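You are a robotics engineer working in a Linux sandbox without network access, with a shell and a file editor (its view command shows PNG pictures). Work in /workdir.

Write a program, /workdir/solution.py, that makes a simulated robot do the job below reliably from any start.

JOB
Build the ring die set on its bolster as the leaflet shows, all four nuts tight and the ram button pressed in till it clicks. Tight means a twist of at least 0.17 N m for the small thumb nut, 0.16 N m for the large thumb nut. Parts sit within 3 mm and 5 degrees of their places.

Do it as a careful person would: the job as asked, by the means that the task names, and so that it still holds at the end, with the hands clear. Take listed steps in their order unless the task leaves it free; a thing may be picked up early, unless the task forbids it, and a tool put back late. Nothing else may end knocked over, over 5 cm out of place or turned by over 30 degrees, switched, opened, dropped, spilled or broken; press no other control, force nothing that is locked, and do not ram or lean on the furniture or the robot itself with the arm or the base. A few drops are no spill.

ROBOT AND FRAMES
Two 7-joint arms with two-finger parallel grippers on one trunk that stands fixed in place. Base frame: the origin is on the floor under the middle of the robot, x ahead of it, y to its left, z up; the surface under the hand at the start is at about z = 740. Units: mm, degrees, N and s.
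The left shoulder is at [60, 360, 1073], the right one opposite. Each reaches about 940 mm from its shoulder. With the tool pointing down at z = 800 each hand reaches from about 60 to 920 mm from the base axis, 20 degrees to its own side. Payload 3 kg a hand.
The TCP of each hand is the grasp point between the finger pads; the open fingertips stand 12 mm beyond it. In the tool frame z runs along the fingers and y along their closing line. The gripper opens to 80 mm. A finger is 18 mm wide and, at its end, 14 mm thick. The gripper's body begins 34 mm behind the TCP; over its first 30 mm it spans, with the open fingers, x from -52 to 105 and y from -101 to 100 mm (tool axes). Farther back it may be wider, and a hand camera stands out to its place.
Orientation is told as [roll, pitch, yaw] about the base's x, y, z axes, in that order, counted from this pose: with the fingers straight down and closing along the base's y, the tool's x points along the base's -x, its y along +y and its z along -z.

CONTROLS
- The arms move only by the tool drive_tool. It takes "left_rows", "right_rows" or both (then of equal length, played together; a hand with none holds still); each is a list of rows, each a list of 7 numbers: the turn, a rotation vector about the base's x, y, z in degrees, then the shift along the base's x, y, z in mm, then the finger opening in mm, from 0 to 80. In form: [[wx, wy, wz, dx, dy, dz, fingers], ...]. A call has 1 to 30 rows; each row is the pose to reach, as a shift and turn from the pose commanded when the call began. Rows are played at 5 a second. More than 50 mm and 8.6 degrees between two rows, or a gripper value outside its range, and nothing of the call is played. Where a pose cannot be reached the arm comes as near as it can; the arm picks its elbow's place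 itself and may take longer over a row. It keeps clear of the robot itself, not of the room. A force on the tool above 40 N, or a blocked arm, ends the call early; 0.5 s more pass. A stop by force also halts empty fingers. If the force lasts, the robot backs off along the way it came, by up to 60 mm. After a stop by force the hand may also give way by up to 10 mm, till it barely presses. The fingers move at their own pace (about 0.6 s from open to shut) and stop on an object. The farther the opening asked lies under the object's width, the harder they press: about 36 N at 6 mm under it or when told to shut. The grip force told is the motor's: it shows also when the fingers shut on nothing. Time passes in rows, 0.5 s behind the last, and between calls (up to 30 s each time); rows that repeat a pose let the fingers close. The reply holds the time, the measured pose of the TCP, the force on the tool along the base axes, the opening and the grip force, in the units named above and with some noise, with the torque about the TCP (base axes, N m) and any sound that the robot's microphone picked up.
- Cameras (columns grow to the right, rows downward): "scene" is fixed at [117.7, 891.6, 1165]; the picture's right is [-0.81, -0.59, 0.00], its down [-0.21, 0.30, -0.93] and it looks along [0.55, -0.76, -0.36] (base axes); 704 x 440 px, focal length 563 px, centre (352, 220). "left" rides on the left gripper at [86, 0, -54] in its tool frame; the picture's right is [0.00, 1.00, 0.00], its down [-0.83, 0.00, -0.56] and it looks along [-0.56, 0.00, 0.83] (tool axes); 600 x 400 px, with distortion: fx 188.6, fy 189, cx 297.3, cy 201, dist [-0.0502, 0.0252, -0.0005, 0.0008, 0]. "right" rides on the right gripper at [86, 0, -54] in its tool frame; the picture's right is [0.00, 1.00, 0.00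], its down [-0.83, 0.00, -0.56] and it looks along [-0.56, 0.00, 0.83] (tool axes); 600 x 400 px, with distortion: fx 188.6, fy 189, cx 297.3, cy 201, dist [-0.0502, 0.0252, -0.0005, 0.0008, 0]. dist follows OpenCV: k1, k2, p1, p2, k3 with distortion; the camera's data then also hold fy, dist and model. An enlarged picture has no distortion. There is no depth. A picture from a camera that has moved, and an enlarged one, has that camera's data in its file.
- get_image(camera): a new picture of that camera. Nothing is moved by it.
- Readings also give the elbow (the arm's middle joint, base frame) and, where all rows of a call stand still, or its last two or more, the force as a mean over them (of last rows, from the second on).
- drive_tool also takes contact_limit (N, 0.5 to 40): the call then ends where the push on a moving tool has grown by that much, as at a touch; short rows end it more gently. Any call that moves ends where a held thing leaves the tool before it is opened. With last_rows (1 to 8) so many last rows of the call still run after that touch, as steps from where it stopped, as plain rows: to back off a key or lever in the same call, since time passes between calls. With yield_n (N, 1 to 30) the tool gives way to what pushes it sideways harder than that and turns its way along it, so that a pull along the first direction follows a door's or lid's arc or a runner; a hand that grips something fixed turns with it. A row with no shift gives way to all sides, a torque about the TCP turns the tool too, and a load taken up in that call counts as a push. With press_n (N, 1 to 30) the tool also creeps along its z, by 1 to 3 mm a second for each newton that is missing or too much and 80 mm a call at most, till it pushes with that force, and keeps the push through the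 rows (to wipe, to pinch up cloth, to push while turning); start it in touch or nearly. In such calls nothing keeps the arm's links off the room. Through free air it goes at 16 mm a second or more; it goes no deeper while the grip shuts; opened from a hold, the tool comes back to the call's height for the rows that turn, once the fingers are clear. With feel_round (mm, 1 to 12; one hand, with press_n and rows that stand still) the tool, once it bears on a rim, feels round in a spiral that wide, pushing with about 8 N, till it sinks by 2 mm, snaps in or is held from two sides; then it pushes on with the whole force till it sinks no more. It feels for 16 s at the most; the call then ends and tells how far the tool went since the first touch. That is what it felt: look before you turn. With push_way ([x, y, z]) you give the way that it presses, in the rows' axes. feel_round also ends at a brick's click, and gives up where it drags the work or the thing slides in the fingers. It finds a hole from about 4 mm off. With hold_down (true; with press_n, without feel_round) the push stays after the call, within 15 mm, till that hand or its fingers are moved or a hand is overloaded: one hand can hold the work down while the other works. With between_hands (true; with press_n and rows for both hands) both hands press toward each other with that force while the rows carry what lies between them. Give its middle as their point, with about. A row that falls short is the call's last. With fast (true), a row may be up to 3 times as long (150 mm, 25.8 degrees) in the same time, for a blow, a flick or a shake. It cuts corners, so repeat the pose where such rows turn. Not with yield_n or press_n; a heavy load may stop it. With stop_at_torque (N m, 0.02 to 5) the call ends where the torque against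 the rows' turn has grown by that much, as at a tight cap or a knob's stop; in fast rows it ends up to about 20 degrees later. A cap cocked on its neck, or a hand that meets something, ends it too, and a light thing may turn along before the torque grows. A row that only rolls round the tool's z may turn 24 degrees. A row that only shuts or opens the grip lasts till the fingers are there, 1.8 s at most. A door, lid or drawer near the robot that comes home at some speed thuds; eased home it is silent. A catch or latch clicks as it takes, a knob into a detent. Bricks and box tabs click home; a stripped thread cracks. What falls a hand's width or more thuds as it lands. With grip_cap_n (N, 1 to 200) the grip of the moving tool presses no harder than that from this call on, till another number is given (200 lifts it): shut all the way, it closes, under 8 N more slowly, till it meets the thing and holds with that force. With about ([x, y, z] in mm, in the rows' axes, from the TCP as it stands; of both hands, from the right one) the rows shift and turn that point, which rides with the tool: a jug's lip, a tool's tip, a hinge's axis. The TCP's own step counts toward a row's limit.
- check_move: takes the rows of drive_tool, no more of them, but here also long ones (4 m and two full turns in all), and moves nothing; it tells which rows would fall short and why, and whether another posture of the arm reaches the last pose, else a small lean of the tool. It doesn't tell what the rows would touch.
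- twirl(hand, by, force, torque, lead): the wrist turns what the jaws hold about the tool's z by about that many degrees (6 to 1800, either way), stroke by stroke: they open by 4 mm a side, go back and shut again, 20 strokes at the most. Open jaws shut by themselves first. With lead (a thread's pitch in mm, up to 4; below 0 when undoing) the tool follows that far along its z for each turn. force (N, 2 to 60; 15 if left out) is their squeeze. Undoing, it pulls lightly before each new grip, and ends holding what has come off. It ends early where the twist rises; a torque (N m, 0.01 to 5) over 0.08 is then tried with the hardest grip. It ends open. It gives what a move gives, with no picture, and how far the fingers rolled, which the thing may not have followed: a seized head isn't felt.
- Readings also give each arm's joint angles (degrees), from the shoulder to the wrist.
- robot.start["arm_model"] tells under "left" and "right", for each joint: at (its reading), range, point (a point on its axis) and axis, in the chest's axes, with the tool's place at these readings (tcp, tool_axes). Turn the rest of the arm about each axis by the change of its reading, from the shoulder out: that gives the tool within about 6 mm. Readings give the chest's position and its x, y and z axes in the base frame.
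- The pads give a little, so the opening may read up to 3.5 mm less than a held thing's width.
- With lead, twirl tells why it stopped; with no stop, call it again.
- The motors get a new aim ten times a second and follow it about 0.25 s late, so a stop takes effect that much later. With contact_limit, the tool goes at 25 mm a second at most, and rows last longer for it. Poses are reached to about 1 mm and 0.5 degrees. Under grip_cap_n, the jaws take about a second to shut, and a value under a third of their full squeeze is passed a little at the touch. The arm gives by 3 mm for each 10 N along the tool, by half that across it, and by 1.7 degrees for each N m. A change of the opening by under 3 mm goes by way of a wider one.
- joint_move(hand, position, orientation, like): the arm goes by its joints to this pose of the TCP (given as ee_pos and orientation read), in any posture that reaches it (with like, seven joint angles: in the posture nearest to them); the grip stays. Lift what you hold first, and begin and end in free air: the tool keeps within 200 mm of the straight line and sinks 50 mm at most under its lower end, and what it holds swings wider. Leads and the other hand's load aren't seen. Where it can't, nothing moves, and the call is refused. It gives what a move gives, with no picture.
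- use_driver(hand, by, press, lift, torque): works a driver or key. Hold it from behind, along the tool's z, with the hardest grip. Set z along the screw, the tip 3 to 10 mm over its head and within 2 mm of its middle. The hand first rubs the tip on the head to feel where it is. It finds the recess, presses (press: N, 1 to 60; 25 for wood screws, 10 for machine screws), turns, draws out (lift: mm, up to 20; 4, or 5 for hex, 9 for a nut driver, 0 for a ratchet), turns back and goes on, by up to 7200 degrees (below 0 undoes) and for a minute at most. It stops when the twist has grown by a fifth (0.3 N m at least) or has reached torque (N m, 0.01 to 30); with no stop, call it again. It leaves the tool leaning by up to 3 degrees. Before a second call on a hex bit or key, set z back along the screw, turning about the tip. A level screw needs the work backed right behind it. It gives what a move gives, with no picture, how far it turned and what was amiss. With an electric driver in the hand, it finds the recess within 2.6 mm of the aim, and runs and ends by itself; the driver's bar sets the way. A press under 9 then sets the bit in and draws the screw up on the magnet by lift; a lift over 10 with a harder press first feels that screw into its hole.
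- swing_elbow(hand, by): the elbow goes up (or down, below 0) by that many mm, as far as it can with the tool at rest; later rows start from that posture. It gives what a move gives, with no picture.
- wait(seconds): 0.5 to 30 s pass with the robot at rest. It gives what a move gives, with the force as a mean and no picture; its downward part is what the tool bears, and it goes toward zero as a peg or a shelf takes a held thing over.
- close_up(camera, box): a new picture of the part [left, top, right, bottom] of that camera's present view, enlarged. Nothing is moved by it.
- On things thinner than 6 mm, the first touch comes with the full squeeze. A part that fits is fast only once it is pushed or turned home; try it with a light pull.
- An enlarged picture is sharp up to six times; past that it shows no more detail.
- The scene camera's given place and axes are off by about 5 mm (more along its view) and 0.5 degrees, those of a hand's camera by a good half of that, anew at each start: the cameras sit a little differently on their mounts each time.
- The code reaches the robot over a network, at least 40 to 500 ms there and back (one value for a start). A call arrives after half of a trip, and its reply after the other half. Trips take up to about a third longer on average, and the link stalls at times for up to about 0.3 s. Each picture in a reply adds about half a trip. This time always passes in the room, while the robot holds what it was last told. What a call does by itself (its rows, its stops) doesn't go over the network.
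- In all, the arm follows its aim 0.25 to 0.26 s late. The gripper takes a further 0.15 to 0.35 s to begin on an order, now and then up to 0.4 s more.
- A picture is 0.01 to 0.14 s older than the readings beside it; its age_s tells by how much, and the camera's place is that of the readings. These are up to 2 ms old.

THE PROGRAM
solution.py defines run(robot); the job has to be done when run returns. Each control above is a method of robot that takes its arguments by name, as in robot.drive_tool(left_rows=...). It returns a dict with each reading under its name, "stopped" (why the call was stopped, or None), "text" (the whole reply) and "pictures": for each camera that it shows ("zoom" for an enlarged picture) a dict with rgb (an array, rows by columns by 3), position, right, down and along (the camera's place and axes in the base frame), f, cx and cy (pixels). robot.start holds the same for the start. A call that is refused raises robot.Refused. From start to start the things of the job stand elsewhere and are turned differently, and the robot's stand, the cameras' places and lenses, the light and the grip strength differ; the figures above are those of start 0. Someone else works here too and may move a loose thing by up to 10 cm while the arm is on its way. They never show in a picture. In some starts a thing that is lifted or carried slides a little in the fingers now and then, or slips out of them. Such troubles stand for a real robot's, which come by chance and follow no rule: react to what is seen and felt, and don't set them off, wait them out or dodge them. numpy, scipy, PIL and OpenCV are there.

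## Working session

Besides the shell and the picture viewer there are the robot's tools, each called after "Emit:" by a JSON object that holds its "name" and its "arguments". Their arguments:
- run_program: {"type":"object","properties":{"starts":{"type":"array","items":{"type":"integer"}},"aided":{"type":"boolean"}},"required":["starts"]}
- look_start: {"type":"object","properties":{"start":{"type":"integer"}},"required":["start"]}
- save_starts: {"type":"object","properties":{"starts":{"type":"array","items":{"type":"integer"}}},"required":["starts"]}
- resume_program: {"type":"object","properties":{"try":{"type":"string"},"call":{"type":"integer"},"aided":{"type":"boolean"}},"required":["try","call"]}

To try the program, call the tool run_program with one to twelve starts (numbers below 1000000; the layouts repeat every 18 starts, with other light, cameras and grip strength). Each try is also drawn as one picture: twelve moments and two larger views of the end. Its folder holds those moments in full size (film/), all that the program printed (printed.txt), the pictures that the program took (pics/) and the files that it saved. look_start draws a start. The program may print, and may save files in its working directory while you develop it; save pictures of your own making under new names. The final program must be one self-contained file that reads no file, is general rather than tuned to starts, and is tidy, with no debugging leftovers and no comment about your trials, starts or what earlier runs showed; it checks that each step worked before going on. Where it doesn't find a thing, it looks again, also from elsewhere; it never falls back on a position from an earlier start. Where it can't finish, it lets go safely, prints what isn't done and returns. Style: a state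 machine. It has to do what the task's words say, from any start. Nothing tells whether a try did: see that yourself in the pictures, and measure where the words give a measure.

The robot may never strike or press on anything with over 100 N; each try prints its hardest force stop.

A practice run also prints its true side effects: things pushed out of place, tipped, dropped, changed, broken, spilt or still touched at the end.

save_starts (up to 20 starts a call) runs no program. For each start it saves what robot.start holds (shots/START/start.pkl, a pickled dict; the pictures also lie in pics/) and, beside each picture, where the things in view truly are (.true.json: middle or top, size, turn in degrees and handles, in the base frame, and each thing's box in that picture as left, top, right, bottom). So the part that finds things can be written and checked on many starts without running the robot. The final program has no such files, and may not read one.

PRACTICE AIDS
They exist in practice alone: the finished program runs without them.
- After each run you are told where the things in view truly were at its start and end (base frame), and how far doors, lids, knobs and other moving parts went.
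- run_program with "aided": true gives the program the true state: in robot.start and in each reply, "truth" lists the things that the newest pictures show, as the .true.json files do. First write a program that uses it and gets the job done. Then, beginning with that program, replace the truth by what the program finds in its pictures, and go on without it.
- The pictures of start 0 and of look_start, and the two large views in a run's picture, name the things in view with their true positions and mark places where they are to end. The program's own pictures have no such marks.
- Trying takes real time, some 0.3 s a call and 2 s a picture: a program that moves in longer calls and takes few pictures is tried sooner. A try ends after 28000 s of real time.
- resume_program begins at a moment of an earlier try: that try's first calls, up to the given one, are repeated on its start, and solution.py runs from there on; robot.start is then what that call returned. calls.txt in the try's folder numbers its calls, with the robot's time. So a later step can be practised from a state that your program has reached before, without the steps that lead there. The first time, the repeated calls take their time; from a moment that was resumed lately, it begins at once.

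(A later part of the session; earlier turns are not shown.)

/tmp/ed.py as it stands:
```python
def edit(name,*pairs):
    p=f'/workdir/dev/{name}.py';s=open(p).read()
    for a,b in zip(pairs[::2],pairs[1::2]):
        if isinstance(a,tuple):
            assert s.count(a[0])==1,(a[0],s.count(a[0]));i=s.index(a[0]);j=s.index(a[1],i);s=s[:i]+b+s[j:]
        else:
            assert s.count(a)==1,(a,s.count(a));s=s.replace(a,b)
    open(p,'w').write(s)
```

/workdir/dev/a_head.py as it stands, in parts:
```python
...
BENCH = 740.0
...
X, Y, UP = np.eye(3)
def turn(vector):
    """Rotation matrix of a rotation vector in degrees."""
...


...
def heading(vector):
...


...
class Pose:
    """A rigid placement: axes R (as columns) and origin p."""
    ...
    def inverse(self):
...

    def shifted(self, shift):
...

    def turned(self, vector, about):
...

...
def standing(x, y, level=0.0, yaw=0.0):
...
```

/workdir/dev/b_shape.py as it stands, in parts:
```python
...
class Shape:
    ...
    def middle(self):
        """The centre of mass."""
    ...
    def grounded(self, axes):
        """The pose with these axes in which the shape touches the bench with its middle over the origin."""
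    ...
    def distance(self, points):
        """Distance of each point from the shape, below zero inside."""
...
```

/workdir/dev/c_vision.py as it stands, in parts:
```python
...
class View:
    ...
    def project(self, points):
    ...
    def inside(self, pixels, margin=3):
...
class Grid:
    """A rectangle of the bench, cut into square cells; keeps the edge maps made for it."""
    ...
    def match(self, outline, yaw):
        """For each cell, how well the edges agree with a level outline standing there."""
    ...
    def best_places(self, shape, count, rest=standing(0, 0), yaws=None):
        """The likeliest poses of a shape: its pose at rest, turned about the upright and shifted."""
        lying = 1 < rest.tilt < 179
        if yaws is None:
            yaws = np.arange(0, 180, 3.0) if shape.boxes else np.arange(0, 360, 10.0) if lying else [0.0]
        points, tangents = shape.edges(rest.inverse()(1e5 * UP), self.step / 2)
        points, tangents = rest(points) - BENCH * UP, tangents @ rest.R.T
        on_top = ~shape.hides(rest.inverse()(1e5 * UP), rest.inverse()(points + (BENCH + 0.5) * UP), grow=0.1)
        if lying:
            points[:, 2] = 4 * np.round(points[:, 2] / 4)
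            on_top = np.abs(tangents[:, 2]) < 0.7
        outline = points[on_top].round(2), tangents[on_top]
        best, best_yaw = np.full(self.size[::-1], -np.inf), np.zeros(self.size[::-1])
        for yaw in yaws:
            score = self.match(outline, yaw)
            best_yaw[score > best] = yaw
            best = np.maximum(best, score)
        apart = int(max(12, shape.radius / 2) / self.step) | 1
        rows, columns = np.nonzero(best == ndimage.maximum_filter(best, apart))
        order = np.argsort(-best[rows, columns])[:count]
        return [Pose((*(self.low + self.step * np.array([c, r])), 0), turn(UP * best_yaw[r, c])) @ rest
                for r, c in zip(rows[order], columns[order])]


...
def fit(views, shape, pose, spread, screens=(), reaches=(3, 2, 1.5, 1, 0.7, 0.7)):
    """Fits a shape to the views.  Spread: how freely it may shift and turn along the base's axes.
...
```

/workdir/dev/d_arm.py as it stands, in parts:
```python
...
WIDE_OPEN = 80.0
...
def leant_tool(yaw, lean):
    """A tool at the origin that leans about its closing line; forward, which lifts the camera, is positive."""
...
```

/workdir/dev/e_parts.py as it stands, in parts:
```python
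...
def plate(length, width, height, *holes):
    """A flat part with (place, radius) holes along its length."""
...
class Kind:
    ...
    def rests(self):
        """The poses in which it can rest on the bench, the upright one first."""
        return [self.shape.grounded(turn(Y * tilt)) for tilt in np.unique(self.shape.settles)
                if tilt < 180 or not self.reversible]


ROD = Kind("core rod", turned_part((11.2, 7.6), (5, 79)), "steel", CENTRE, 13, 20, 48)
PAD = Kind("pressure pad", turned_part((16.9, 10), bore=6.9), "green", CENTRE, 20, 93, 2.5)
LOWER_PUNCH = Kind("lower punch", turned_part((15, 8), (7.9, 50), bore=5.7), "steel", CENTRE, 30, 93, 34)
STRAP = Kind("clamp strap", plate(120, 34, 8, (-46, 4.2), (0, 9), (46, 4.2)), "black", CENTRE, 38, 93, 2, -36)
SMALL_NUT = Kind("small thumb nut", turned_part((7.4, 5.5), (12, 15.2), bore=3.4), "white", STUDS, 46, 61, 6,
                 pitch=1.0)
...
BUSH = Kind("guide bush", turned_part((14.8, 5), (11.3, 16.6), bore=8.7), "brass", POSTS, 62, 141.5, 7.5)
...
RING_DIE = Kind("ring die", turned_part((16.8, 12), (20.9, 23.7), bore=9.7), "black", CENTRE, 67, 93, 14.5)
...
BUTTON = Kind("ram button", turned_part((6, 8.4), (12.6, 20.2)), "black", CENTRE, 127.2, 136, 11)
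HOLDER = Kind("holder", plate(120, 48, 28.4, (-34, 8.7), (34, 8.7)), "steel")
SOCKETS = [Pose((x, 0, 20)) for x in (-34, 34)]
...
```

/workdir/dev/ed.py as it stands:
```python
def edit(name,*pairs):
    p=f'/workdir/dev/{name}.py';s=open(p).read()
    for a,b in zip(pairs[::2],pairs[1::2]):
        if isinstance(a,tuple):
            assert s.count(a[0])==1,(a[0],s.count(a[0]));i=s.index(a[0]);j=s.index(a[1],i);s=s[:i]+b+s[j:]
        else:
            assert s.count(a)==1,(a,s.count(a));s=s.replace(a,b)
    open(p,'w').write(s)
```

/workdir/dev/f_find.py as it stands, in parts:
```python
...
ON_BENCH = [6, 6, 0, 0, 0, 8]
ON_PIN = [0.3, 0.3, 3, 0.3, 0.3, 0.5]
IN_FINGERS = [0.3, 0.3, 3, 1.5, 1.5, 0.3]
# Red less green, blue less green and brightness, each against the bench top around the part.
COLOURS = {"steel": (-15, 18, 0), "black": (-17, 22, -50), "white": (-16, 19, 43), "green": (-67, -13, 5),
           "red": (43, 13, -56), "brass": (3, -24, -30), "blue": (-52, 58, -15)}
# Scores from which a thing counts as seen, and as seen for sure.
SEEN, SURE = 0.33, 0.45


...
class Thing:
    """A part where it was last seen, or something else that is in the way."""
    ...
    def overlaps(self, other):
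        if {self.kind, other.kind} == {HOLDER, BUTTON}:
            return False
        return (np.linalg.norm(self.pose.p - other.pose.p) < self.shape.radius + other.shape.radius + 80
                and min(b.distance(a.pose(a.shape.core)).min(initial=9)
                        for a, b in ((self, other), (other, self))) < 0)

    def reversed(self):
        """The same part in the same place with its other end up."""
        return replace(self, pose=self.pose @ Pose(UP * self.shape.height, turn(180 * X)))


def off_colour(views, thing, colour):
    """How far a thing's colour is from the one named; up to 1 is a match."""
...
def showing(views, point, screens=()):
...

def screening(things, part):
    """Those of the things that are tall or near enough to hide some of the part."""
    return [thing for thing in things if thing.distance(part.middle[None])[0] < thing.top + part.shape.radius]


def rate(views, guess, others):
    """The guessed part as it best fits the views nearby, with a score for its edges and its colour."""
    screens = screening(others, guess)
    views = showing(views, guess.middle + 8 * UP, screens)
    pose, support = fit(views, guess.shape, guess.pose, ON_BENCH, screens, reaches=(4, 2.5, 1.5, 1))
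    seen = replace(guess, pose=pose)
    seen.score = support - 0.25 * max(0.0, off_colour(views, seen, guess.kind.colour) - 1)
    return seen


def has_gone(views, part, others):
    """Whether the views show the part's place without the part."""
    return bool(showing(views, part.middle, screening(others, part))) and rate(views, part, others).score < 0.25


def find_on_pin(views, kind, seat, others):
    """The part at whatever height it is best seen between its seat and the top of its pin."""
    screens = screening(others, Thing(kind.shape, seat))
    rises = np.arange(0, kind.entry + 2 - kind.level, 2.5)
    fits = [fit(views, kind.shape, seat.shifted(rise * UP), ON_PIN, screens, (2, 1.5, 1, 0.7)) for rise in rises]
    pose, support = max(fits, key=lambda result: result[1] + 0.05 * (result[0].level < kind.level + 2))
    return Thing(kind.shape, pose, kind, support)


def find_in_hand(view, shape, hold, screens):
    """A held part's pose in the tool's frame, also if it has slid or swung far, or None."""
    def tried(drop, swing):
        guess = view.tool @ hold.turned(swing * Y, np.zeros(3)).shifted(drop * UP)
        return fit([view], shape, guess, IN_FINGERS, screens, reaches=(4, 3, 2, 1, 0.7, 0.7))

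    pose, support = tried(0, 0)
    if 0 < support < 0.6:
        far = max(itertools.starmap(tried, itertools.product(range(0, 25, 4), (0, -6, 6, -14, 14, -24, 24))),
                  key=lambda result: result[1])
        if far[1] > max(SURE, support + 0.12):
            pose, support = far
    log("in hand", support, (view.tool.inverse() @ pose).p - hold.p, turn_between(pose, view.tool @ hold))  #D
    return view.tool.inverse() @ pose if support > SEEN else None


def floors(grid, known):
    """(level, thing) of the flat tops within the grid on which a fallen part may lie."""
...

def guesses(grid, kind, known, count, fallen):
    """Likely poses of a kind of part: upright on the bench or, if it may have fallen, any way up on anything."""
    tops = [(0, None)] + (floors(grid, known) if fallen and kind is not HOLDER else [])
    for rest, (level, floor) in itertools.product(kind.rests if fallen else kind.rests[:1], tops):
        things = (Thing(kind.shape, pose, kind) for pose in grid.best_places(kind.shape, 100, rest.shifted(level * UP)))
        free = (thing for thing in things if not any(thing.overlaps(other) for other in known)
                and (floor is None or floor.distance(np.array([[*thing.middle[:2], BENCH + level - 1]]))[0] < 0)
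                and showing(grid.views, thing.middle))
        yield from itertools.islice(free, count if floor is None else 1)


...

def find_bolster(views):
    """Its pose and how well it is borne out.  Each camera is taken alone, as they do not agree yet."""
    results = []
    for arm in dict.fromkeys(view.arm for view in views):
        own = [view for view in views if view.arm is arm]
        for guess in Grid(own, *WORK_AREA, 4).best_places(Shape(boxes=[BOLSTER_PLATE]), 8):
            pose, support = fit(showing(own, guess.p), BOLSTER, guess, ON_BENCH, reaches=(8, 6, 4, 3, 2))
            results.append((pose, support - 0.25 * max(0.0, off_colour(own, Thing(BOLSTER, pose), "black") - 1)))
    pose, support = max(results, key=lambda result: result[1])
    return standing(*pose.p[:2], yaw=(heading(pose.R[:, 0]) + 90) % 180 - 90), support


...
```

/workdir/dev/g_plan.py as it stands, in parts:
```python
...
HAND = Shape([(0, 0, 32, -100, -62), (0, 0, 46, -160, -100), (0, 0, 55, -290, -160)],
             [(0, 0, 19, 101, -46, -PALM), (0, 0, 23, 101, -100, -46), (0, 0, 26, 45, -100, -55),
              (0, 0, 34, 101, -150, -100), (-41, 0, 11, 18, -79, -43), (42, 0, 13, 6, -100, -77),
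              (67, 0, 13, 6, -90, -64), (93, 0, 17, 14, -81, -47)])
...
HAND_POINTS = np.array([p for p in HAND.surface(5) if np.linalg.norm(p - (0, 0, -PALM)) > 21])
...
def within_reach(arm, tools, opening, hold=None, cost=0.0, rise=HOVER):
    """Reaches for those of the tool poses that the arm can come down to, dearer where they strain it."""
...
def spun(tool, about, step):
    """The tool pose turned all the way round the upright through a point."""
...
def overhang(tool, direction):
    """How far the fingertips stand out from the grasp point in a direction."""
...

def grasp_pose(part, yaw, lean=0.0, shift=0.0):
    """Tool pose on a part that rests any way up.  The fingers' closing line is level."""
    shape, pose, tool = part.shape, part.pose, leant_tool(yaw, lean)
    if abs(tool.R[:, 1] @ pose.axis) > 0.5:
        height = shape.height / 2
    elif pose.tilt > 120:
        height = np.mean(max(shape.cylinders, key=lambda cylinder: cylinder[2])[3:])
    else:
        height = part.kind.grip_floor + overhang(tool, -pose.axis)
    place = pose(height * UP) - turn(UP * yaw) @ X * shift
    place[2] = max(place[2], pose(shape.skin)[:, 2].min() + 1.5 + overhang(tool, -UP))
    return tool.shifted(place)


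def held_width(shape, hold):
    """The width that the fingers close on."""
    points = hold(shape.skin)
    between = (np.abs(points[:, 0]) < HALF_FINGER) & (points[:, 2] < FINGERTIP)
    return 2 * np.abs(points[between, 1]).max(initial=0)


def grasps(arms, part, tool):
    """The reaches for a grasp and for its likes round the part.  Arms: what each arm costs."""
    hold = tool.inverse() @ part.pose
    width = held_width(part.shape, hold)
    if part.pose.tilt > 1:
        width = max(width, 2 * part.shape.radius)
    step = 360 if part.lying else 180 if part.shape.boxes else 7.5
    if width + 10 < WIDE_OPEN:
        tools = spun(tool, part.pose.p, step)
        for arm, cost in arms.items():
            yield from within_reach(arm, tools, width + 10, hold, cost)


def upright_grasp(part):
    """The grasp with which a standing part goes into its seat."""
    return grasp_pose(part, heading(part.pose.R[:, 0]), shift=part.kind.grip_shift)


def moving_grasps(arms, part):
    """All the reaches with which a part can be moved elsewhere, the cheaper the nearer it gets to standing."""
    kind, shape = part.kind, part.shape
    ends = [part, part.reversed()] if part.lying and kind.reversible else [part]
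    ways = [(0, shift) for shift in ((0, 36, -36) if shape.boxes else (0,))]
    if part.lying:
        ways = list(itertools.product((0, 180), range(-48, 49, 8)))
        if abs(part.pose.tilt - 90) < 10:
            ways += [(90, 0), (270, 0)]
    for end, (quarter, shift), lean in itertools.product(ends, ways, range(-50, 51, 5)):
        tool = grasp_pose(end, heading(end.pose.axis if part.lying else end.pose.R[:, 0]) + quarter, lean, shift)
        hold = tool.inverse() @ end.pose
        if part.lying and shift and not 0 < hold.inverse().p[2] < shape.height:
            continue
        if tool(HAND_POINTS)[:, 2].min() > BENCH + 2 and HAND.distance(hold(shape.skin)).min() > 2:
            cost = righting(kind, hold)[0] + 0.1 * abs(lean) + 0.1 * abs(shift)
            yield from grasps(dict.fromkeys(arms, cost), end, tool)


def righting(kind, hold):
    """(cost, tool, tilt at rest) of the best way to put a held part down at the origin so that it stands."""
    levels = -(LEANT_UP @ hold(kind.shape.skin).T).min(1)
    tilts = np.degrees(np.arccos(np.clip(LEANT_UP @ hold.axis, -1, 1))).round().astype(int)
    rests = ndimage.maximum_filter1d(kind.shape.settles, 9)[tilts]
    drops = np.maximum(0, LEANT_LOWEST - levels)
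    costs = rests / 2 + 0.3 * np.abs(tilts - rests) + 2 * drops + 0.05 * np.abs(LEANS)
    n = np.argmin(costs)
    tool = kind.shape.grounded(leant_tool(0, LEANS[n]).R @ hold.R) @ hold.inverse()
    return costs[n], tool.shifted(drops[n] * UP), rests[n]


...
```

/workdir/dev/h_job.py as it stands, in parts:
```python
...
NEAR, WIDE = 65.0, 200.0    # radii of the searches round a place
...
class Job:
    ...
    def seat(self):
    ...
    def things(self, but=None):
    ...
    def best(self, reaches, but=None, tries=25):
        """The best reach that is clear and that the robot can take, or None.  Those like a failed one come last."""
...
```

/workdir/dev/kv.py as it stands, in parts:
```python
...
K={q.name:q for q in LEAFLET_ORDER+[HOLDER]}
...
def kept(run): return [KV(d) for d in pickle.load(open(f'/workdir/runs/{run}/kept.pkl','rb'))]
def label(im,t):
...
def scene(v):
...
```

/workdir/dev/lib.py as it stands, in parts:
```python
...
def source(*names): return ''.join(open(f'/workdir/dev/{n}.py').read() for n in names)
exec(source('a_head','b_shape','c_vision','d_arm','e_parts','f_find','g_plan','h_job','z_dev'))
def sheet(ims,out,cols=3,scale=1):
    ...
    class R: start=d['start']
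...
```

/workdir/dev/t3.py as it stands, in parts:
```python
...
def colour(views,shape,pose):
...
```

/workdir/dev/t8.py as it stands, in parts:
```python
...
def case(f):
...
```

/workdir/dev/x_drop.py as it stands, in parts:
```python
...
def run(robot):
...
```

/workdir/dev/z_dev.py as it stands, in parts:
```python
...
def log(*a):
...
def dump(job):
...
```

```bash
cd /workdir/dev; cat > /tmp/a.py <<'E'
from ed import edit
edit('e_parts',
'''                if tilt < 180 or not self.reversible]
''','''                if tilt < 180 or not self.reversible]

    @cached_property
    def leanings(self):
        """Poses in which it may lean on something."""
        tilts = (6, 12, 19) if self.shape.boxes else (18, 40, 70) if self.reversible else (18, 40, 70, 115, 140, 162)
        return [self.shape.grounded(turn(Y * tilt)) for tilt in tilts]
''')
edit('c_vision',
'''            yaws = np.arange(0, 180, 3.0) if shape.boxes else np.arange(0, 360, 10.0) if lying else [0.0]
''','''            yaws = np.arange(0, 360 if lying else 180 if shape.boxes else 1, 3.0 if shape.boxes else 10.0)
''')
edit('f_find',
'''ON_PIN = ''','''LEANING = [6, 6, 5, 6, 6, 8]
ON_PIN = ''',
'''# Scores from which a thing counts as seen, and as seen for sure.
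SEEN, SURE = 0.33, 0.45
''','''# Scores from which a match is worth a closer look, counts as seen, as seen for sure, and leaves no doubt.
HINTED, SEEN, SURE, PLAIN = 0.15, 0.33, 0.45, 0.6
''',
('''        return (np.linalg.norm(self.pose.p - other.pose.p) < self.shape''','''    def reversed'''),
'''        return (np.linalg.norm(self.pose.p - other.pose.p) < self.shape.radius + other.shape.radius + 80
                and max(np.mean(b.distance(a.pose(a.shape.core)) < 0)
                        for a, b in ((self, other), (other, self))) > 0.03)

''',
('def rate(views','def has_gone'),
'''def rate(views, guess, others, spread=ON_BENCH):
    """The guessed part as it best fits the views nearby, with a score for its edges and its colour."""
    screens = screening(others, guess)
    views = showing(views, guess.middle + 8 * UP, screens)
    reaches = (4, 2.5, 1.5, 1) if spread is ON_BENCH else (6, 5, 4, 3, 2.5, 2, 1.5, 1, 1)
    pose, support = fit(views, guess.shape, guess.pose, spread, screens, reaches)
    seen = replace(guess, pose=pose)
    seen.score = (support - 0.25 * max(0.0, off_colour(views, seen, guess.kind.colour) - 1)
                  - 0.08 * (spread is LEANING))
    return seen


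''',
'''def find_in_hand(''','''def find_cocked(views, kind, seat, others):
    """The part as it is best seen when taken to hang askew on its pin."""
    starts = (seat.turned(turn(UP * way) @ seat.R[:, 1] * 14, seat(kind.shape.middle)).shifted(rise * UP)
              for way in range(0, 360, 180 if kind.shape.boxes else 60)
              for rise in np.arange(4, kind.entry + 8 - kind.level, 6))
    return max((rate(views, Thing(kind.shape, start, kind), others, LEANING) for start in starts),
               key=lambda thing: thing.score)


def find_in_hand(''',
('def guesses(','def find_bolster'),
'''def guesses(grid, kind, rests, tops, known, count):
    """Likely places of a part in each of the resting poses, on the bench and on the flat tops."""
    for rest, (level, floor) in itertools.product(rests, [(0, None), *tops]):
        places = grid.best_places(kind.shape, 100, rest.shifted(level * UP))
        free = (thing for thing in (Thing(kind.shape, pose, kind) for pose in places)
                if (floor is None or floor.distance(np.array([[*thing.middle[:2], BENCH + level]]))[0] < 8)
                and not any(thing.overlaps(other) for other in known) and showing(grid.views, thing.middle))
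        yield from itertools.islice(free, count if floor is None else 1)


def sightings_of(grid, kind, known, count, fallen, leaning):
    """Matches for a kind of part: upright on the bench or, if it may have fallen, any way up on anything."""
    rests, tops = (kind.rests, floors(grid, known)) if fallen and kind is not HOLDER else (kind.rests[:1], [])
    sightings = [rate(grid.views, guess, known) for guess in guesses(grid, kind, rests, tops, known, 5 + count)]
    if leaning and not any(thing.score > PLAIN for thing in sightings):
        starts = sightings + list(guesses(grid, kind, kind.leanings, tops, known, 2))
        refits = (rate(grid.views, start, known, LEANING) for start in starts)
        sightings += [thing for thing in refits if thing.score > SURE and not any(map(thing.overlaps, known))]
    return sightings


def find_parts(grid, wanted, known, fallen=False, leaning=False, least=SEEN):
    """The best matches for the wanted kinds (a Counter), clear of the known things."""
    sightings = [thing for kind, count in wanted.items()
                 for thing in sightings_of(grid, kind, known, count, fallen, leaning)]
    holders = sorted((thing for thing in known + sightings if thing.kind is HOLDER), key=lambda thing: -thing.score)
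    if wanted[BUTTON] and holders:
        sightings += [rate(grid.views, Thing(BUTTON.shape, holders[0].pose @ socket, BUTTON), known)
                      for socket in SOCKETS]
    found = []
    for sighting in sorted(sightings, key=lambda thing: -thing.score):
        lacking = wanted[sighting.kind] > sum(thing.kind is sighting.kind for thing in found)
        if lacking and sighting.score > least and not any(map(sighting.overlaps, found)):
            found.append(sighting)
    return found


''')
E
./r /tmp/a.py; cat > t9.py <<'E'
# replays the searches of a run with the present finder
from kv import *
import re,itertools
def replay(run):
    V=kept(run);L=open(f'/workdir/runs/{run}/log.txt').read().split('\n');groups={}
    for v in V:
        if v.tag in('search','placed'): groups.setdefault((v.tag,v.d['line']),[]).append(v)
    for (tag,line),views in groups.items():
        kind=views[0].kind;known=scene(views[0]);t0=time.time()
        true=[l for l in L[:line+1] if l.startswith('TRUE '+kind.name)][-1:]
        true=re.sub(r'rel \[.*?\] | \[[-0-9., ]+\]$','',true[0][5+len(kind.name):]) if true else ''
        if tag=='placed':
            if float(L[line].split()[1])<.5:
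                s=find_cocked(views,kind,views[0].seat,known);print(run[-3:],'cocked',kind.name,L[line][:11],'->',s.middle.round(),round(s.pose.tilt),round(s.score,2),'| true',true,'%.0fs'%(time.time()-t0))
            continue
        l=next(l for l in L[line:] if l.startswith('SEARCH'));m=re.match(r'SEARCH \[(.*?)\] (\d+) \d+ (\[.*?\])(.*)',l);place=np.array(m[1].split(),float);r=float(m[2])
        wanted=Counter(K[n] for n in eval(m[3]))
        grid=Grid(views,place-r-30,place+r+30,.8 if r==NEAR else 1.4)
        F=find_parts(grid,wanted,known,True,True) if r==NEAR else find_parts(grid,wanted+wanted+wanted,known,True,least=HINTED)
        print(run[-3:],int(r),place.round(),kind.name,'old',re.findall(r'[\d.]+(?= [a-z]|$)',m[4]),'->',*[f'{t.kind.name[-5:]} {t.middle.round()} t{t.pose.tilt:.0f} {t.score:.2f};' for t in F],'| true',true,'%.0fs'%(time.time()-t0))
for r in sys.argv[1:]: replay(r)
E
(./r t9.py 021_start{198,202,205,206,207} > /tmp/o1.txt 2>&1 &) ; ./r t9.py 021_start{210,212,213,199} > /tmp/o2.txt 2>&1; sleep 30; cat /tmp/o1.txt /tmp/o2.txt | sed -E 's/\. / /g; s/\.\]/]/g; s/  +/ /g'
```

```text
198 cocked pressure pad placed 0.13 -> [665 135 769] 14 -0.08 | true [523.0 3.0 745.0] tilt 180 yaw 30 6s
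numpy/_core/fromnumeric.py:3860: RuntimeWarning: Mean of empty slice.
 return _methods._mean(a, axis=axis, dtype=dtype,
numpy/_core/_methods.py:144: RuntimeWarning: invalid value encountered in scalar divide
 ret = ret.dtype.type(ret / rcount)
198 65 [664 136] pressure pad old [] -> | true [523.0 3.0 745.0] tilt 180 yaw 30 7s
198 200 [664 136] pressure pad old ['0.62'] -> e pad [523 3 745] t0 0.62; | true [523.0 3.0 745.0] tilt 180 yaw 30 8s
198 65 [523 3] pressure pad old ['0.78'] -> e pad [523 3 745] t0 0.77; | true [523.0 3.0 745.0] tilt 180 yaw 30 3s
198 cocked clamp strap placed 0.33 -> [665 135 786] 14 -0.08 | true [664.0 137.0 795.0] tilt 14 yaw -88 3s
198 65 [628 135] clamp strap old [] -> | true [664.0 137.0 795.0] tilt 14 yaw -88 11s
198 200 [628 135] clamp strap old [] -> strap [647 312 756] t0 0.25; | true [664.0 137.0 795.0] tilt 14 yaw -88 2s
202 cocked ring die placed 0.28 -> [614 33 826] 18 0.45 | true [614.0 33.0 825.0] tilt 16 yaw 24 8s
202 65 [616 34] ring die old [] -> | true [614.0 33.0 825.0] tilt 16 yaw 24 23s
202 200 [616 34] ring die old ['0.41'] -> g die [ 809 -144 760] t71 0.41; g die [766 -76 761] t0 0.21; | true [614.0 33.0 825.0] tilt 16 yaw 24 15s
202 65 [ 809 -144] ring die old [] -> g die [753 -94 770] t84 0.78; | true [614.0 33.0 825.0] tilt 16 yaw 24 14s
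202 65 [508 643] ring die old ['0.72'] -> g die [603 668 760] t71 0.72; | true [614.0 33.0 825.0] tilt 16 yaw 24 4s
202 65 [603 668] ring die old [] -> | true [614.0 33.0 825.0] tilt 16 yaw 24 8s
202 200 [603 668] ring die old [] -> g die [834 645 760] t71 0.22; | true [614.0 33.0 825.0] tilt 16 yaw 24 6s
205 cocked ring die placed 0.17 -> [665 35 825] 14 -0.08 | true [838.0 4.0 757.0] tilt 26 yaw -62 10s
205 65 [674 36] ring die old [] -> | true [838.0 4.0 757.0] tilt 26 yaw -62 24s
205 200 [674 36] ring die old [] -> g die [834 3 761] t0 0.21; | true [838.0 4.0 757.0] tilt 26 yaw -62 20s
206 65 [ 528 -124] pressure pad old ['0.88'] -> e pad [ 493 -123 745] t0 0.88; | true [494.0 -124.0 745.0] tilt 0 yaw 159 3s
206 65 [512 -82] clamp strap old ['0.37'] -> strap [495 -57 754] t10 0.82; | true [495.0 -58.0 755.0] tilt 10 yaw 89 12s
206 65 [468 -55] clamp strap old [] -> strap [495 -58 755] t10 0.84; | true [495.0 -58.0 755.0] tilt 10 yaw 89 10s
206 200 [468 -55] clamp strap old [] -> | true [495.0 -58.0 755.0] tilt 10 yaw 89 1s
207 65 [559 39] core rod old ['0.34'] -> e rod [614 78 790] t0 0.34; | true [575.0 -94.0 748.0] tilt 95 yaw -5 11s
207 65 [614 78] core rod old [] -> | true [575.0 -94.0 748.0] tilt 95 yaw -5 14s
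207 200 [614 78] core rod old [] -> e rod [574 -83 749] t95 0.27; e rod [632 249 757] t95 0.18; e rod [798 132 795] t180 0.15; | true [575.0 -94.0 748.0] tilt 95 yaw -5 5s
210 cocked clamp strap placed 0.11 -> [615 185 786] 14 -0.08 | true [567.0 159.0 777.0] tilt 90 yaw 166 3s
numpy/_core/fromnumeric.py:3860: RuntimeWarning: Mean of empty slice.
 return _methods._mean(a, axis=axis, dtype=dtype,
numpy/_core/_methods.py:144: RuntimeWarning: invalid value encountered in scalar divide
 ret = ret.dtype.type(ret / rcount)
210 65 [628 172] clamp strap old [] -> | true [567.0 159.0 777.0] tilt 90 yaw 166 13s
210 200 [628 172] clamp strap old [] -> | true [567.0 159.0 777.0] tilt 90 yaw 166 3s
212 cocked clamp strap placed 0.24 -> [665 133 825] 12 -0.0 | true [666.0 137.0 795.0] tilt 15 yaw 88 3s
212 65 [629 134] clamp strap old [] -> | true [666.0 137.0 795.0] tilt 15 yaw 88 12s
212 200 [629 134] clamp strap old [] -> strap [666 95 764] t0 0.19; | true [666.0 137.0 795.0] tilt 15 yaw 88 1s
213 65 [468 76] clamp strap old ['0.78'] -> strap [435 69 744] t0 0.78; | true 1s
213 cocked guide bush placed 0.36 -> [616 94 886] 16 0.07 | true [653.0 -21.0 773.0] tilt 110 yaw -53 6s
213 cocked guide bush placed 0.34 -> [616 -22 879] 11 -0.05 | true [618.0 -112.0 748.0] tilt 0 yaw 165 5s
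213 cocked die plate placed 0.18 -> [614 34 859] 15 0.09 | true [631.0 204.0 756.0] tilt 173 yaw 166 8s
213 65 [603 66] die plate old [] -> | true [631.0 204.0 756.0] tilt 173 yaw 166 19s
213 200 [603 66] die plate old ['0.47', '0.41'] -> b nut [ 619 -112 746] t180 0.41; plate [574 220 746] t0 0.25; b nut [652 -21 766] t180 0.21; | true [631.0 204.0 756.0] tilt 173 yaw 166 9s
213 65 [631 210] die plate old [] -> plate [631 205 756] t7 0.83; | true [631.0 204.0 756.0] tilt 173 yaw 166 23s
213 65 [ 619 -112] die plate old ['0.46'] -> b nut [ 617 -112 746] t180 0.47; | true [631.0 204.0 756.0] tilt 173 yaw 166 24s
213 65 [631 203] die plate old [] -> plate [632 204 755] t7 0.82; | true [631.0 204.0 756.0] tilt 173 yaw 166 12s
199 65 [465 -47] core rod old ['0.68'] -> e rod [465 -46 770] t0 0.68; | true 2s
199 cocked die spring placed 0.13 -> [615 27 785] 14 -0.08 | true [615.0 143.0 781.0] tilt 0 yaw 95 9s
199 65 [603 -13] die spring old ['0.39'] -> pring [545 -62 754] t90 0.39; | true [615.0 143.0 781.0] tilt 0 yaw 95 9s
199 65 [447 -35] die spring old ['0.73'] -> pring [451 -37 761] t0 0.73; | true [450.0 -37.0 761.0] tilt 0 yaw -29 2s
199 65 [ 788 -169] guide bush old ['0.73'] -> bush [ 788 -168 746] t0 0.73; | true [405.0 -155.0 748.0] tilt 0 yaw 66 3s
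199 cocked die plate placed 0.13 -> [614 86 862] 13 0.06 | true [473.0 48.0 746.0] tilt 0 yaw 100 12s
199 65 [617 80] die plate old [] -> | true [473.0 48.0 746.0] tilt 0 yaw 100 20s
199 200 [617 80] die plate old ['0.72', '0.48'] -> plate [473 48 746] t0 0.74; | true [473.0 48.0 746.0] tilt 0 yaw 100 8s
199 65 [473 48] die plate old ['0.88', '0.85'] -> ollar [417 88 757] t0 0.88; plate [473 48 746] t0 0.85; | true [473.0 48.0 746.0] tilt 0 yaw 100 4s
199 65 [ 403 -115] die plate old ['0.92'] -> plate [ 403 -115 746] t0 0.92; | true [403.0 -115.0 746.0] tilt 0 yaw 105 1s
199 cocked ring die placed 0.19 -> [617 87 828] 19 0.01 | true 8s
199 65 [622 60] ring die old [] -> | true 34s
199 200 [622 60] ring die old ['0.44'] -> punch [ 716 -131 754] t81 0.43; punch [419 77 775] t0 0.32; punch [714 29 775] t0 0.22; | true 21s
199 65 [ 716 -131] ring die old ['0.65', '0.62'] -> g die [ 653 -186 750] t180 0.64; punch [ 716 -130 754] t81 0.61; | true 6s
199 65 [423 -54] ring die old ['0.64'] -> g die [449 -85 754] t0 0.64; | true [449.0 -85.0 752.0] tilt 0 yaw -171 3s
199 65 [672 89] stop collar old ['0.74'] -> ollar [724 45 758] t0 0.73; | true [417.0 88.0 757.0] tilt 0 yaw -3 4s
199 cocked stop collar placed 0.13 -> [615 27 840] 14 -0.08 | true [573.0 38.0 777.0] tilt 0 yaw 1 11s
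199 65 [616 25] stop collar old ['0.46'] -> ollar [573 38 778] t0 0.46; | true [573.0 38.0 777.0] tilt 0 yaw 1 21s
```

```bash
cd /workdir/dev; awk '/^DROP ring/{f=1} f' ../runs/021_start202/log.txt | grep -vE "^(at |SOUND|KEYS)" | cut -c1-150; cat > /tmp/a.py <<'E'
from kv import *
V=kept('021_start202');ims=[label(cv2.resize(V[i].rgb,(480,320)),f'{i} {V[i].tag}') for i in (58,61,62,63,64,65)]
sheet(ims,'/workdir/pics/m.png',3)
E
./r /tmp/a.py
```

```text
DROP ring die want 0 rel [0.54 -0.43 103.1]
SLIP ring die [615.9 34.1 869.0] 129
TRUE ring die [614.0 33.0 825.0] rel [-1.1 -2.0 85.0] tilt 16 yaw 24 [806.0, 844.0]
CHECK AGAIN 0.17 [-0.01 -0.00 -0.84]
CHECK AGAIN 0.29 [0.22 -0.28 7.1]
placed 0.28 [0.16 -0.26 -0.91] 
SEARCH [615.9 34.1] 65 2 ['ring die']
SEARCH [615.9 34.1] 200 3 ['ring die'] ring die [809.2 -144.1 760.3] 71 0.41
unconfirmed right [771.8 -144.2 851.6] yaw 0 lean [0.00 -30.0 0.00] 14 [14.9 -34.8 -30.8 148.1 -19.2 64.0 -2.5] right hand would fall short: row 12, 1
SEARCH [809.2 -144.1] 65 2 ['ring die']
SEARCH [615.1 35.0] inf 18 ['ring die'] ring die [507.6 643.2 760.3] 71 0.36
SEARCH [507.6 643.2] 65 2 ['ring die'] ring die [603.3 668.0 760.3] 71 0.72
== ring die [603.1 680.9] tilt 71 t 844.7
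hover left direct False cost 5.85 yaw -89.51 lean 40 score -0.2 [0.06 -1.5 -0.00] room [25.0 25.0]
SEARCH [603.3 668.0] 65 2 ['ring die']
SEARCH [603.3 668.0] 200 3 ['ring die']
TROUBLE State.SEARCH the ring die is not to be seen
END ring die, stop collar, stop collar, top plate, large thumb nut, large thumb nut, upper punch, ram button 890.2
```

View /workdir/pics/m.png

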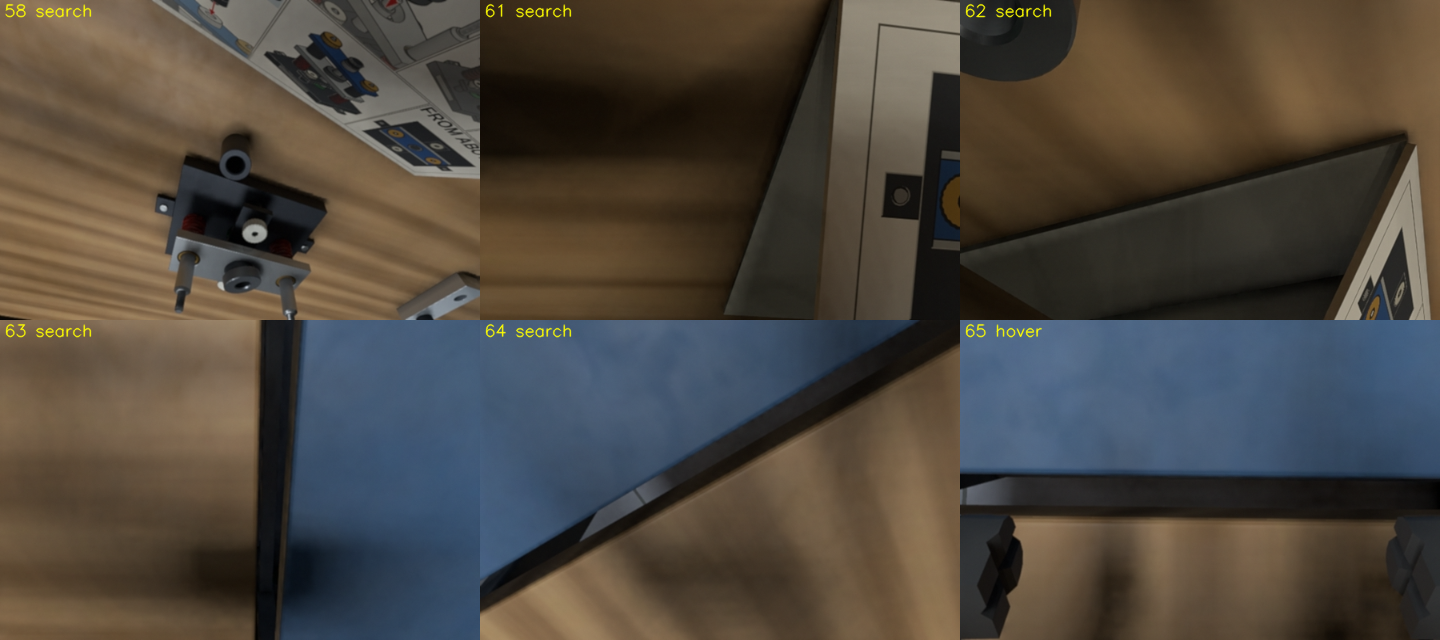

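```bash
cd /workdir/dev; cat > /tmp/a.py <<'E'
from ed import edit
edit('f_find',
'''                and max(np.mean(b.distance(a.pose(a.shape.core)) < 0)
                        for a, b in ((self, other), (other, self))) > 0.03)
''','''                and any(np.sum(b.distance(a.pose(a.shape.core)) < 0) > 0.03 * len(a.shape.core)
                        for a, b in ((self, other), (other, self))))
''',
'''def screening(''','''def takes_in(views, thing):
    return any(view.inside(view.project(thing.pose(thing.shape.skin))).mean() > 0.7 for view in views)


def screening(''',
'''    return bool(showing(views, part.middle, screening(others, part))) and rate(views, part, others).score < 0.25
''','''    views = showing(views, part.middle, screening(others, part))
    return takes_in(views, part) and rate(views, part, others).score < 0.25
''',
'''and showing(grid.views, thing.middle))''','''and takes_in(grid.views, thing))''',
'''    reaches = (4, 2.5, 1.5, 1) if spread is ON_BENCH else (6, 5, 4, 3, 2.5, 2, 1.5, 1, 1)
''','''    reaches = LONG_FIT if spread is LEANING else (4, 2.5, 1.5, 1)
''',
'''# Red less green''','''LONG_FIT = 6, 5, 4, 3, 2.5, 2, 1.5, 1, 1
# Red less green''',
('''    starts = (seat.turned(''','''def find_in_hand('''),
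'''    screens = screening(others, Thing(kind.shape, seat))
    starts = (seat.turned(turn(UP * way) @ seat.R[:, 1] * 14, seat(kind.shape.middle)).shifted(rise * UP)
              for way in range(0, 360, 180 if kind.shape.boxes else 60)
              for rise in np.arange(4, kind.entry + 8 - kind.level, 5))
    pose, support = max((fit(views, kind.shape, start, LEANING, screens, LONG_FIT) for start in starts),
                        key=lambda result: result[1])
    return Thing(kind.shape, pose, kind, support, views)


''')
E
./r /tmp/a.py; sed -i 's/^        l=next(l for l in L/        if os.environ.get("C"): continue\n&/' t9.py;  (C=1 ./r t9.py 021_start{198,202,205,208,201} > /tmp/o1.txt 2>&1 &) ; C=1 ./r t9.py 021_start{210,212,213,199} > /tmp/o2.txt 2>&1; sleep 3; cat /tmp/o1.txt /tmp/o2.txt | sed -E 's/\. / /g; s/\.\]/]/g; s/  +/ /g'
```

```text
198 cocked pressure pad placed 0.13 -> [664 134 779] 21 0.18 | true [523.0 3.0 745.0] tilt 180 yaw 30 23s
198 cocked clamp strap placed 0.33 -> [663 137 795] 13 0.73 | true [664.0 137.0 795.0] tilt 14 yaw -88 8s
202 cocked ring die placed 0.28 -> [614 33 826] 18 0.76 | true [614.0 33.0 825.0] tilt 16 yaw 24 19s
205 cocked ring die placed 0.17 -> [666 32 826] 16 0.21 | true [838.0 4.0 757.0] tilt 26 yaw -62 18s
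208 cocked die spring placed 0.07 -> [616 128 910] 23 0.26 | true [616.0 243.0 781.0] tilt 0 yaw -146 44s
201 cocked core rod placed 0.21 -> [613 83 789] 8 0.16 | true [584.0 -77.0 748.0] tilt 95 yaw -120 6s
201 cocked pressure pad placed 0.17 -> [615 83 831] 28 0.32 | true [578.0 202.0 745.0] tilt 180 yaw -143 27s
201 cocked pressure pad placed 0.13 -> [615 87 791] 19 0.2 | true [604.0 86.0 775.0] tilt 138 yaw -117 27s
210 cocked clamp strap placed 0.11 -> [616 184 784] 14 0.18 | true [567.0 159.0 777.0] tilt 90 yaw 166 8s
212 cocked clamp strap placed 0.24 -> [666 137 795] 15 0.77 | true [666.0 137.0 795.0] tilt 15 yaw 88 7s
213 cocked guide bush placed 0.36 -> [615 93 808] 16 0.35 | true [653.0 -21.0 773.0] tilt 110 yaw -53 38s
213 cocked guide bush placed 0.34 -> [615 -23 807] 20 0.39 | true [618.0 -112.0 748.0] tilt 0 yaw 165 35s
213 cocked die plate placed 0.18 -> [614 34 858] 13 0.17 | true [631.0 204.0 756.0] tilt 173 yaw 166 14s
199 cocked die spring placed 0.13 -> [616 27 894] 18 0.18 | true [615.0 143.0 781.0] tilt 0 yaw 95 49s
199 cocked die plate placed 0.13 -> [615 86 832] 12 0.15 | true [473.0 48.0 746.0] tilt 0 yaw 100 18s
199 cocked ring die placed 0.19 -> [617 87 827] 20 0.27 | true 18s
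199 cocked stop collar placed 0.13 -> [614 28 843] 18 0.2 | true [573.0 38.0 777.0] tilt 0 yaw 1 32s
```

```bash
cd /workdir/dev; cat > /tmp/a.py <<'E'
from ed import edit
edit('f_find','kind.entry + 8 - kind.level, 5))','kind.entry + 8 - kind.level, 6))')
edit('g_plan',
('def grasp_pose(','def held_width'),
'''def grasp_pose(part, yaw, lean=0.0, shift=0.0):
    """Tool pose on a part that rests any way up.  The fingers' closing line is level, or lies in a plate."""
    shape, pose, tool = part.shape, part.pose, leant_tool(yaw, lean)
    if shape.boxes and part.lying:
        flat = standing(*pose.p[:2], pose.level, heading(pose.R[:, 0]))
        return pose @ flat.inverse() @ grasp_pose(replace(part, pose=flat), yaw, lean, shift)
    if abs(tool.R[:, 1] @ pose.axis) > 0.5:
        height = shape.height / 2
    elif pose.tilt > 120:
        height = np.mean(max(shape.cylinders, key=lambda cylinder: cylinder[2])[3:])
    else:
        height = part.kind.grip_floor + overhang(tool, -pose.axis)
    place = pose(height * UP) - turn(UP * yaw) @ X * shift
    place[2] = max(place[2], pose(shape.skin)[:, 2].min() + 1.5 + overhang(tool, -UP))
    return tool.shifted(place)


''',
('def grasps(arms','def upright_grasp'),
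'''def grasps(arms, part, tool, skew=0):
    """The reaches for a grasp and for its likes round the part.  Arms: what each arm costs.

    Fingers that come down askew of a part turn it into line as they shut.
    """
    hold = tool.inverse() @ part.pose
    width = held_width(part.shape, hold)
    if part.pose.tilt > 1 and not part.shape.boxes:
        width = max(width, 2 * part.shape.radius)
    opening = width + 10 + 0.3 * abs(skew)
    if opening < WIDE_OPEN:
        step = 360 if part.lying else 180 if part.shape.boxes else 7.5
        tools = spun(tool.turned(skew * UP, tool.p), part.pose.p, step)
        for arm, cost in arms.items():
            yield from within_reach(arm, tools, opening, hold, cost)


''',
('def moving_grasps(','def righting'),
'''def moving_grasps(arms, part, skew=0, depth=0):
    """The reaches with which a part can be moved elsewhere, the cheaper the nearer it gets to standing."""
    kind, shape = part.kind, part.shape
    rolled = part.lying and not shape.boxes
    if rolled:
        ways = list(itertools.product((0, 180), range(-48, 49, 8)))
        ways += [(90, 0), (270, 0)] * int(abs(part.pose.tilt - 90) < 10)
    else:
        ways = list(itertools.product((0, 180) if part.lying else [0], (0, 36, -36, 54, -54) if shape.boxes else [0]))
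    ends = [part, part.reversed()] if rolled and kind.reversible else [part]
    for end, (quarter, shift), lean in itertools.product(ends, ways, range(-60, 61, 5)):
        tool = grasp_pose(end, heading(end.pose.axis if rolled else end.pose.R[:, 0]) + quarter, lean, shift)
        tool = tool.shifted(depth * tool.axis)
        hold = tool.inverse() @ end.pose
        if rolled and shift and not 0 < hold.inverse().p[2] < shape.height:
            continue
        if tool(HAND_POINTS)[:, 2].min() > BENCH + 2 and HAND.distance(hold(shape.skin)).min() > 2:
            cost = righting(kind, hold)[0] + 0.1 * abs(lean) + 0.1 * abs(shift)
            yield from grasps(dict.fromkeys(arms, cost), end, tool, skew)


''')
E
./r /tmp/a.py; python3 - <<'E'
import pickle,sys
sys.path.insert(0,'/workdir/dev')
from lib import *
# real landings
pickle.dump((1,13,np.array([573,38,760.]),np.eye(3)),open('/tmp/fail_r_199.pkl','wb'))
p=Pose((653,-21,20),turn(UP*-53))@BUSH.rests[1];pickle.dump((15,8,p.p,p.R),open('/tmp/fail_r_213.pkl','wb'))
p=Pose((664,137,0),np.eye(3))@Pose((0,0,-3.5+38),np.eye(3))@STRAP.shape.grounded(turn(Y*14));pickle.dump((0,3,p.p+(0,-2,2),p.R),open('/tmp/fail_r_198.pkl','wb'))
p=Pose((614.5,34,68),np.eye(3))@RING_DIE.shape.grounded(turn(Y*16));pickle.dump((4,11,p.p,p.R),open('/tmp/fail_r_202.pkl','wb'))
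p=Pose((495,-58,0),turn(UP*180))@STRAP.shape.grounded(turn(Y*10));pickle.dump((8,3,p.p,p.R),open('/tmp/fail_r_206.pkl','wb'))
E
cat > /tmp/b.py <<'E'
from t8 import *
for f in sorted(glob.glob('/tmp/fail_*.pkl'))[int(sys.argv[1])::2]:
    job,R,k,n=case(f);part=job.part;t0=time.time();out=[]
    if part.kind is PAD and part.lying: continue
    for skew,depth in ((0,0),(0,-6),(20,0),(-20,0),(20,-6),(-20,-6),(35,-4),(-35,-4)):
        if skew and not (part.lying or part.shape.boxes): continue
        r=job.best(moving_grasps(job.arms,part,skew,depth),part)
        if r: out.append(f'skew {skew} depth {depth} lean {180-r.tool.tilt:.0f} cost {r.cost:.0f}');break
    print(f[10:-4],part.kind.name,round(part.pose.tilt),out,'%.0fs'%(time.time()-t0))
E
(./r /tmp/b.py 0 > /tmp/o1.txt 2>&1 &); ./r /tmp/b.py 1 > /tmp/o2.txt 2>&1; sleep 45; cat /tmp/o1.txt /tmp/o2.txt | sort
```

```text
1_13 small thumb nut 50 [] 28s
1_15 small thumb nut 50 [] 21s
1_2 guide bush 107 [] 17s
1_21 guide bush 180 [] 35s
1_3 pressure pad 0 [] 42s
1_33 clamp strap 0 ['skew 0 depth 0 lean 5 cost 20'] 3s
1_43 ring die 180 [] 64s
1_48 lower punch 99 ['skew -20 depth 0 lean 10 cost 63'] 26s
1_49 top plate 0 ['skew 0 depth 0 lean 20 cost 10'] 3s
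1_53 clamp strap 0 ['skew 0 depth -6 lean 25 cost 20'] 6s
1_54 small thumb nut 180 [] 36s
1_57 small thumb nut 90 [] 33s
1_59 large thumb nut 90 [] 50s
1_6 large thumb nut 90 [] 23s
1_62 guide bush 180 [] 61s
1_67 top plate 0 ['skew 0 depth 0 lean 35 cost 16'] 3s
1_69 clamp strap 0 ['skew 0 depth 0 lean 25 cost 30'] 5s
2_24 small thumb nut 180 [] 57s
2_27 ram button 180 [] 80s
2_42 large thumb nut 90 [] 42s
2_46 small thumb nut 50 ['skew 0 depth -6 lean 15 cost 33'] 7s
2_53 upper punch 180 ['skew 0 depth -6 lean 25 cost 61'] 37s
2_59 large thumb nut 0 [] 48s
r_199 stop collar 0 [] 85s
r_206 clamp strap 10 ['skew 0 depth 0 lean 10 cost 0'] 1s
```

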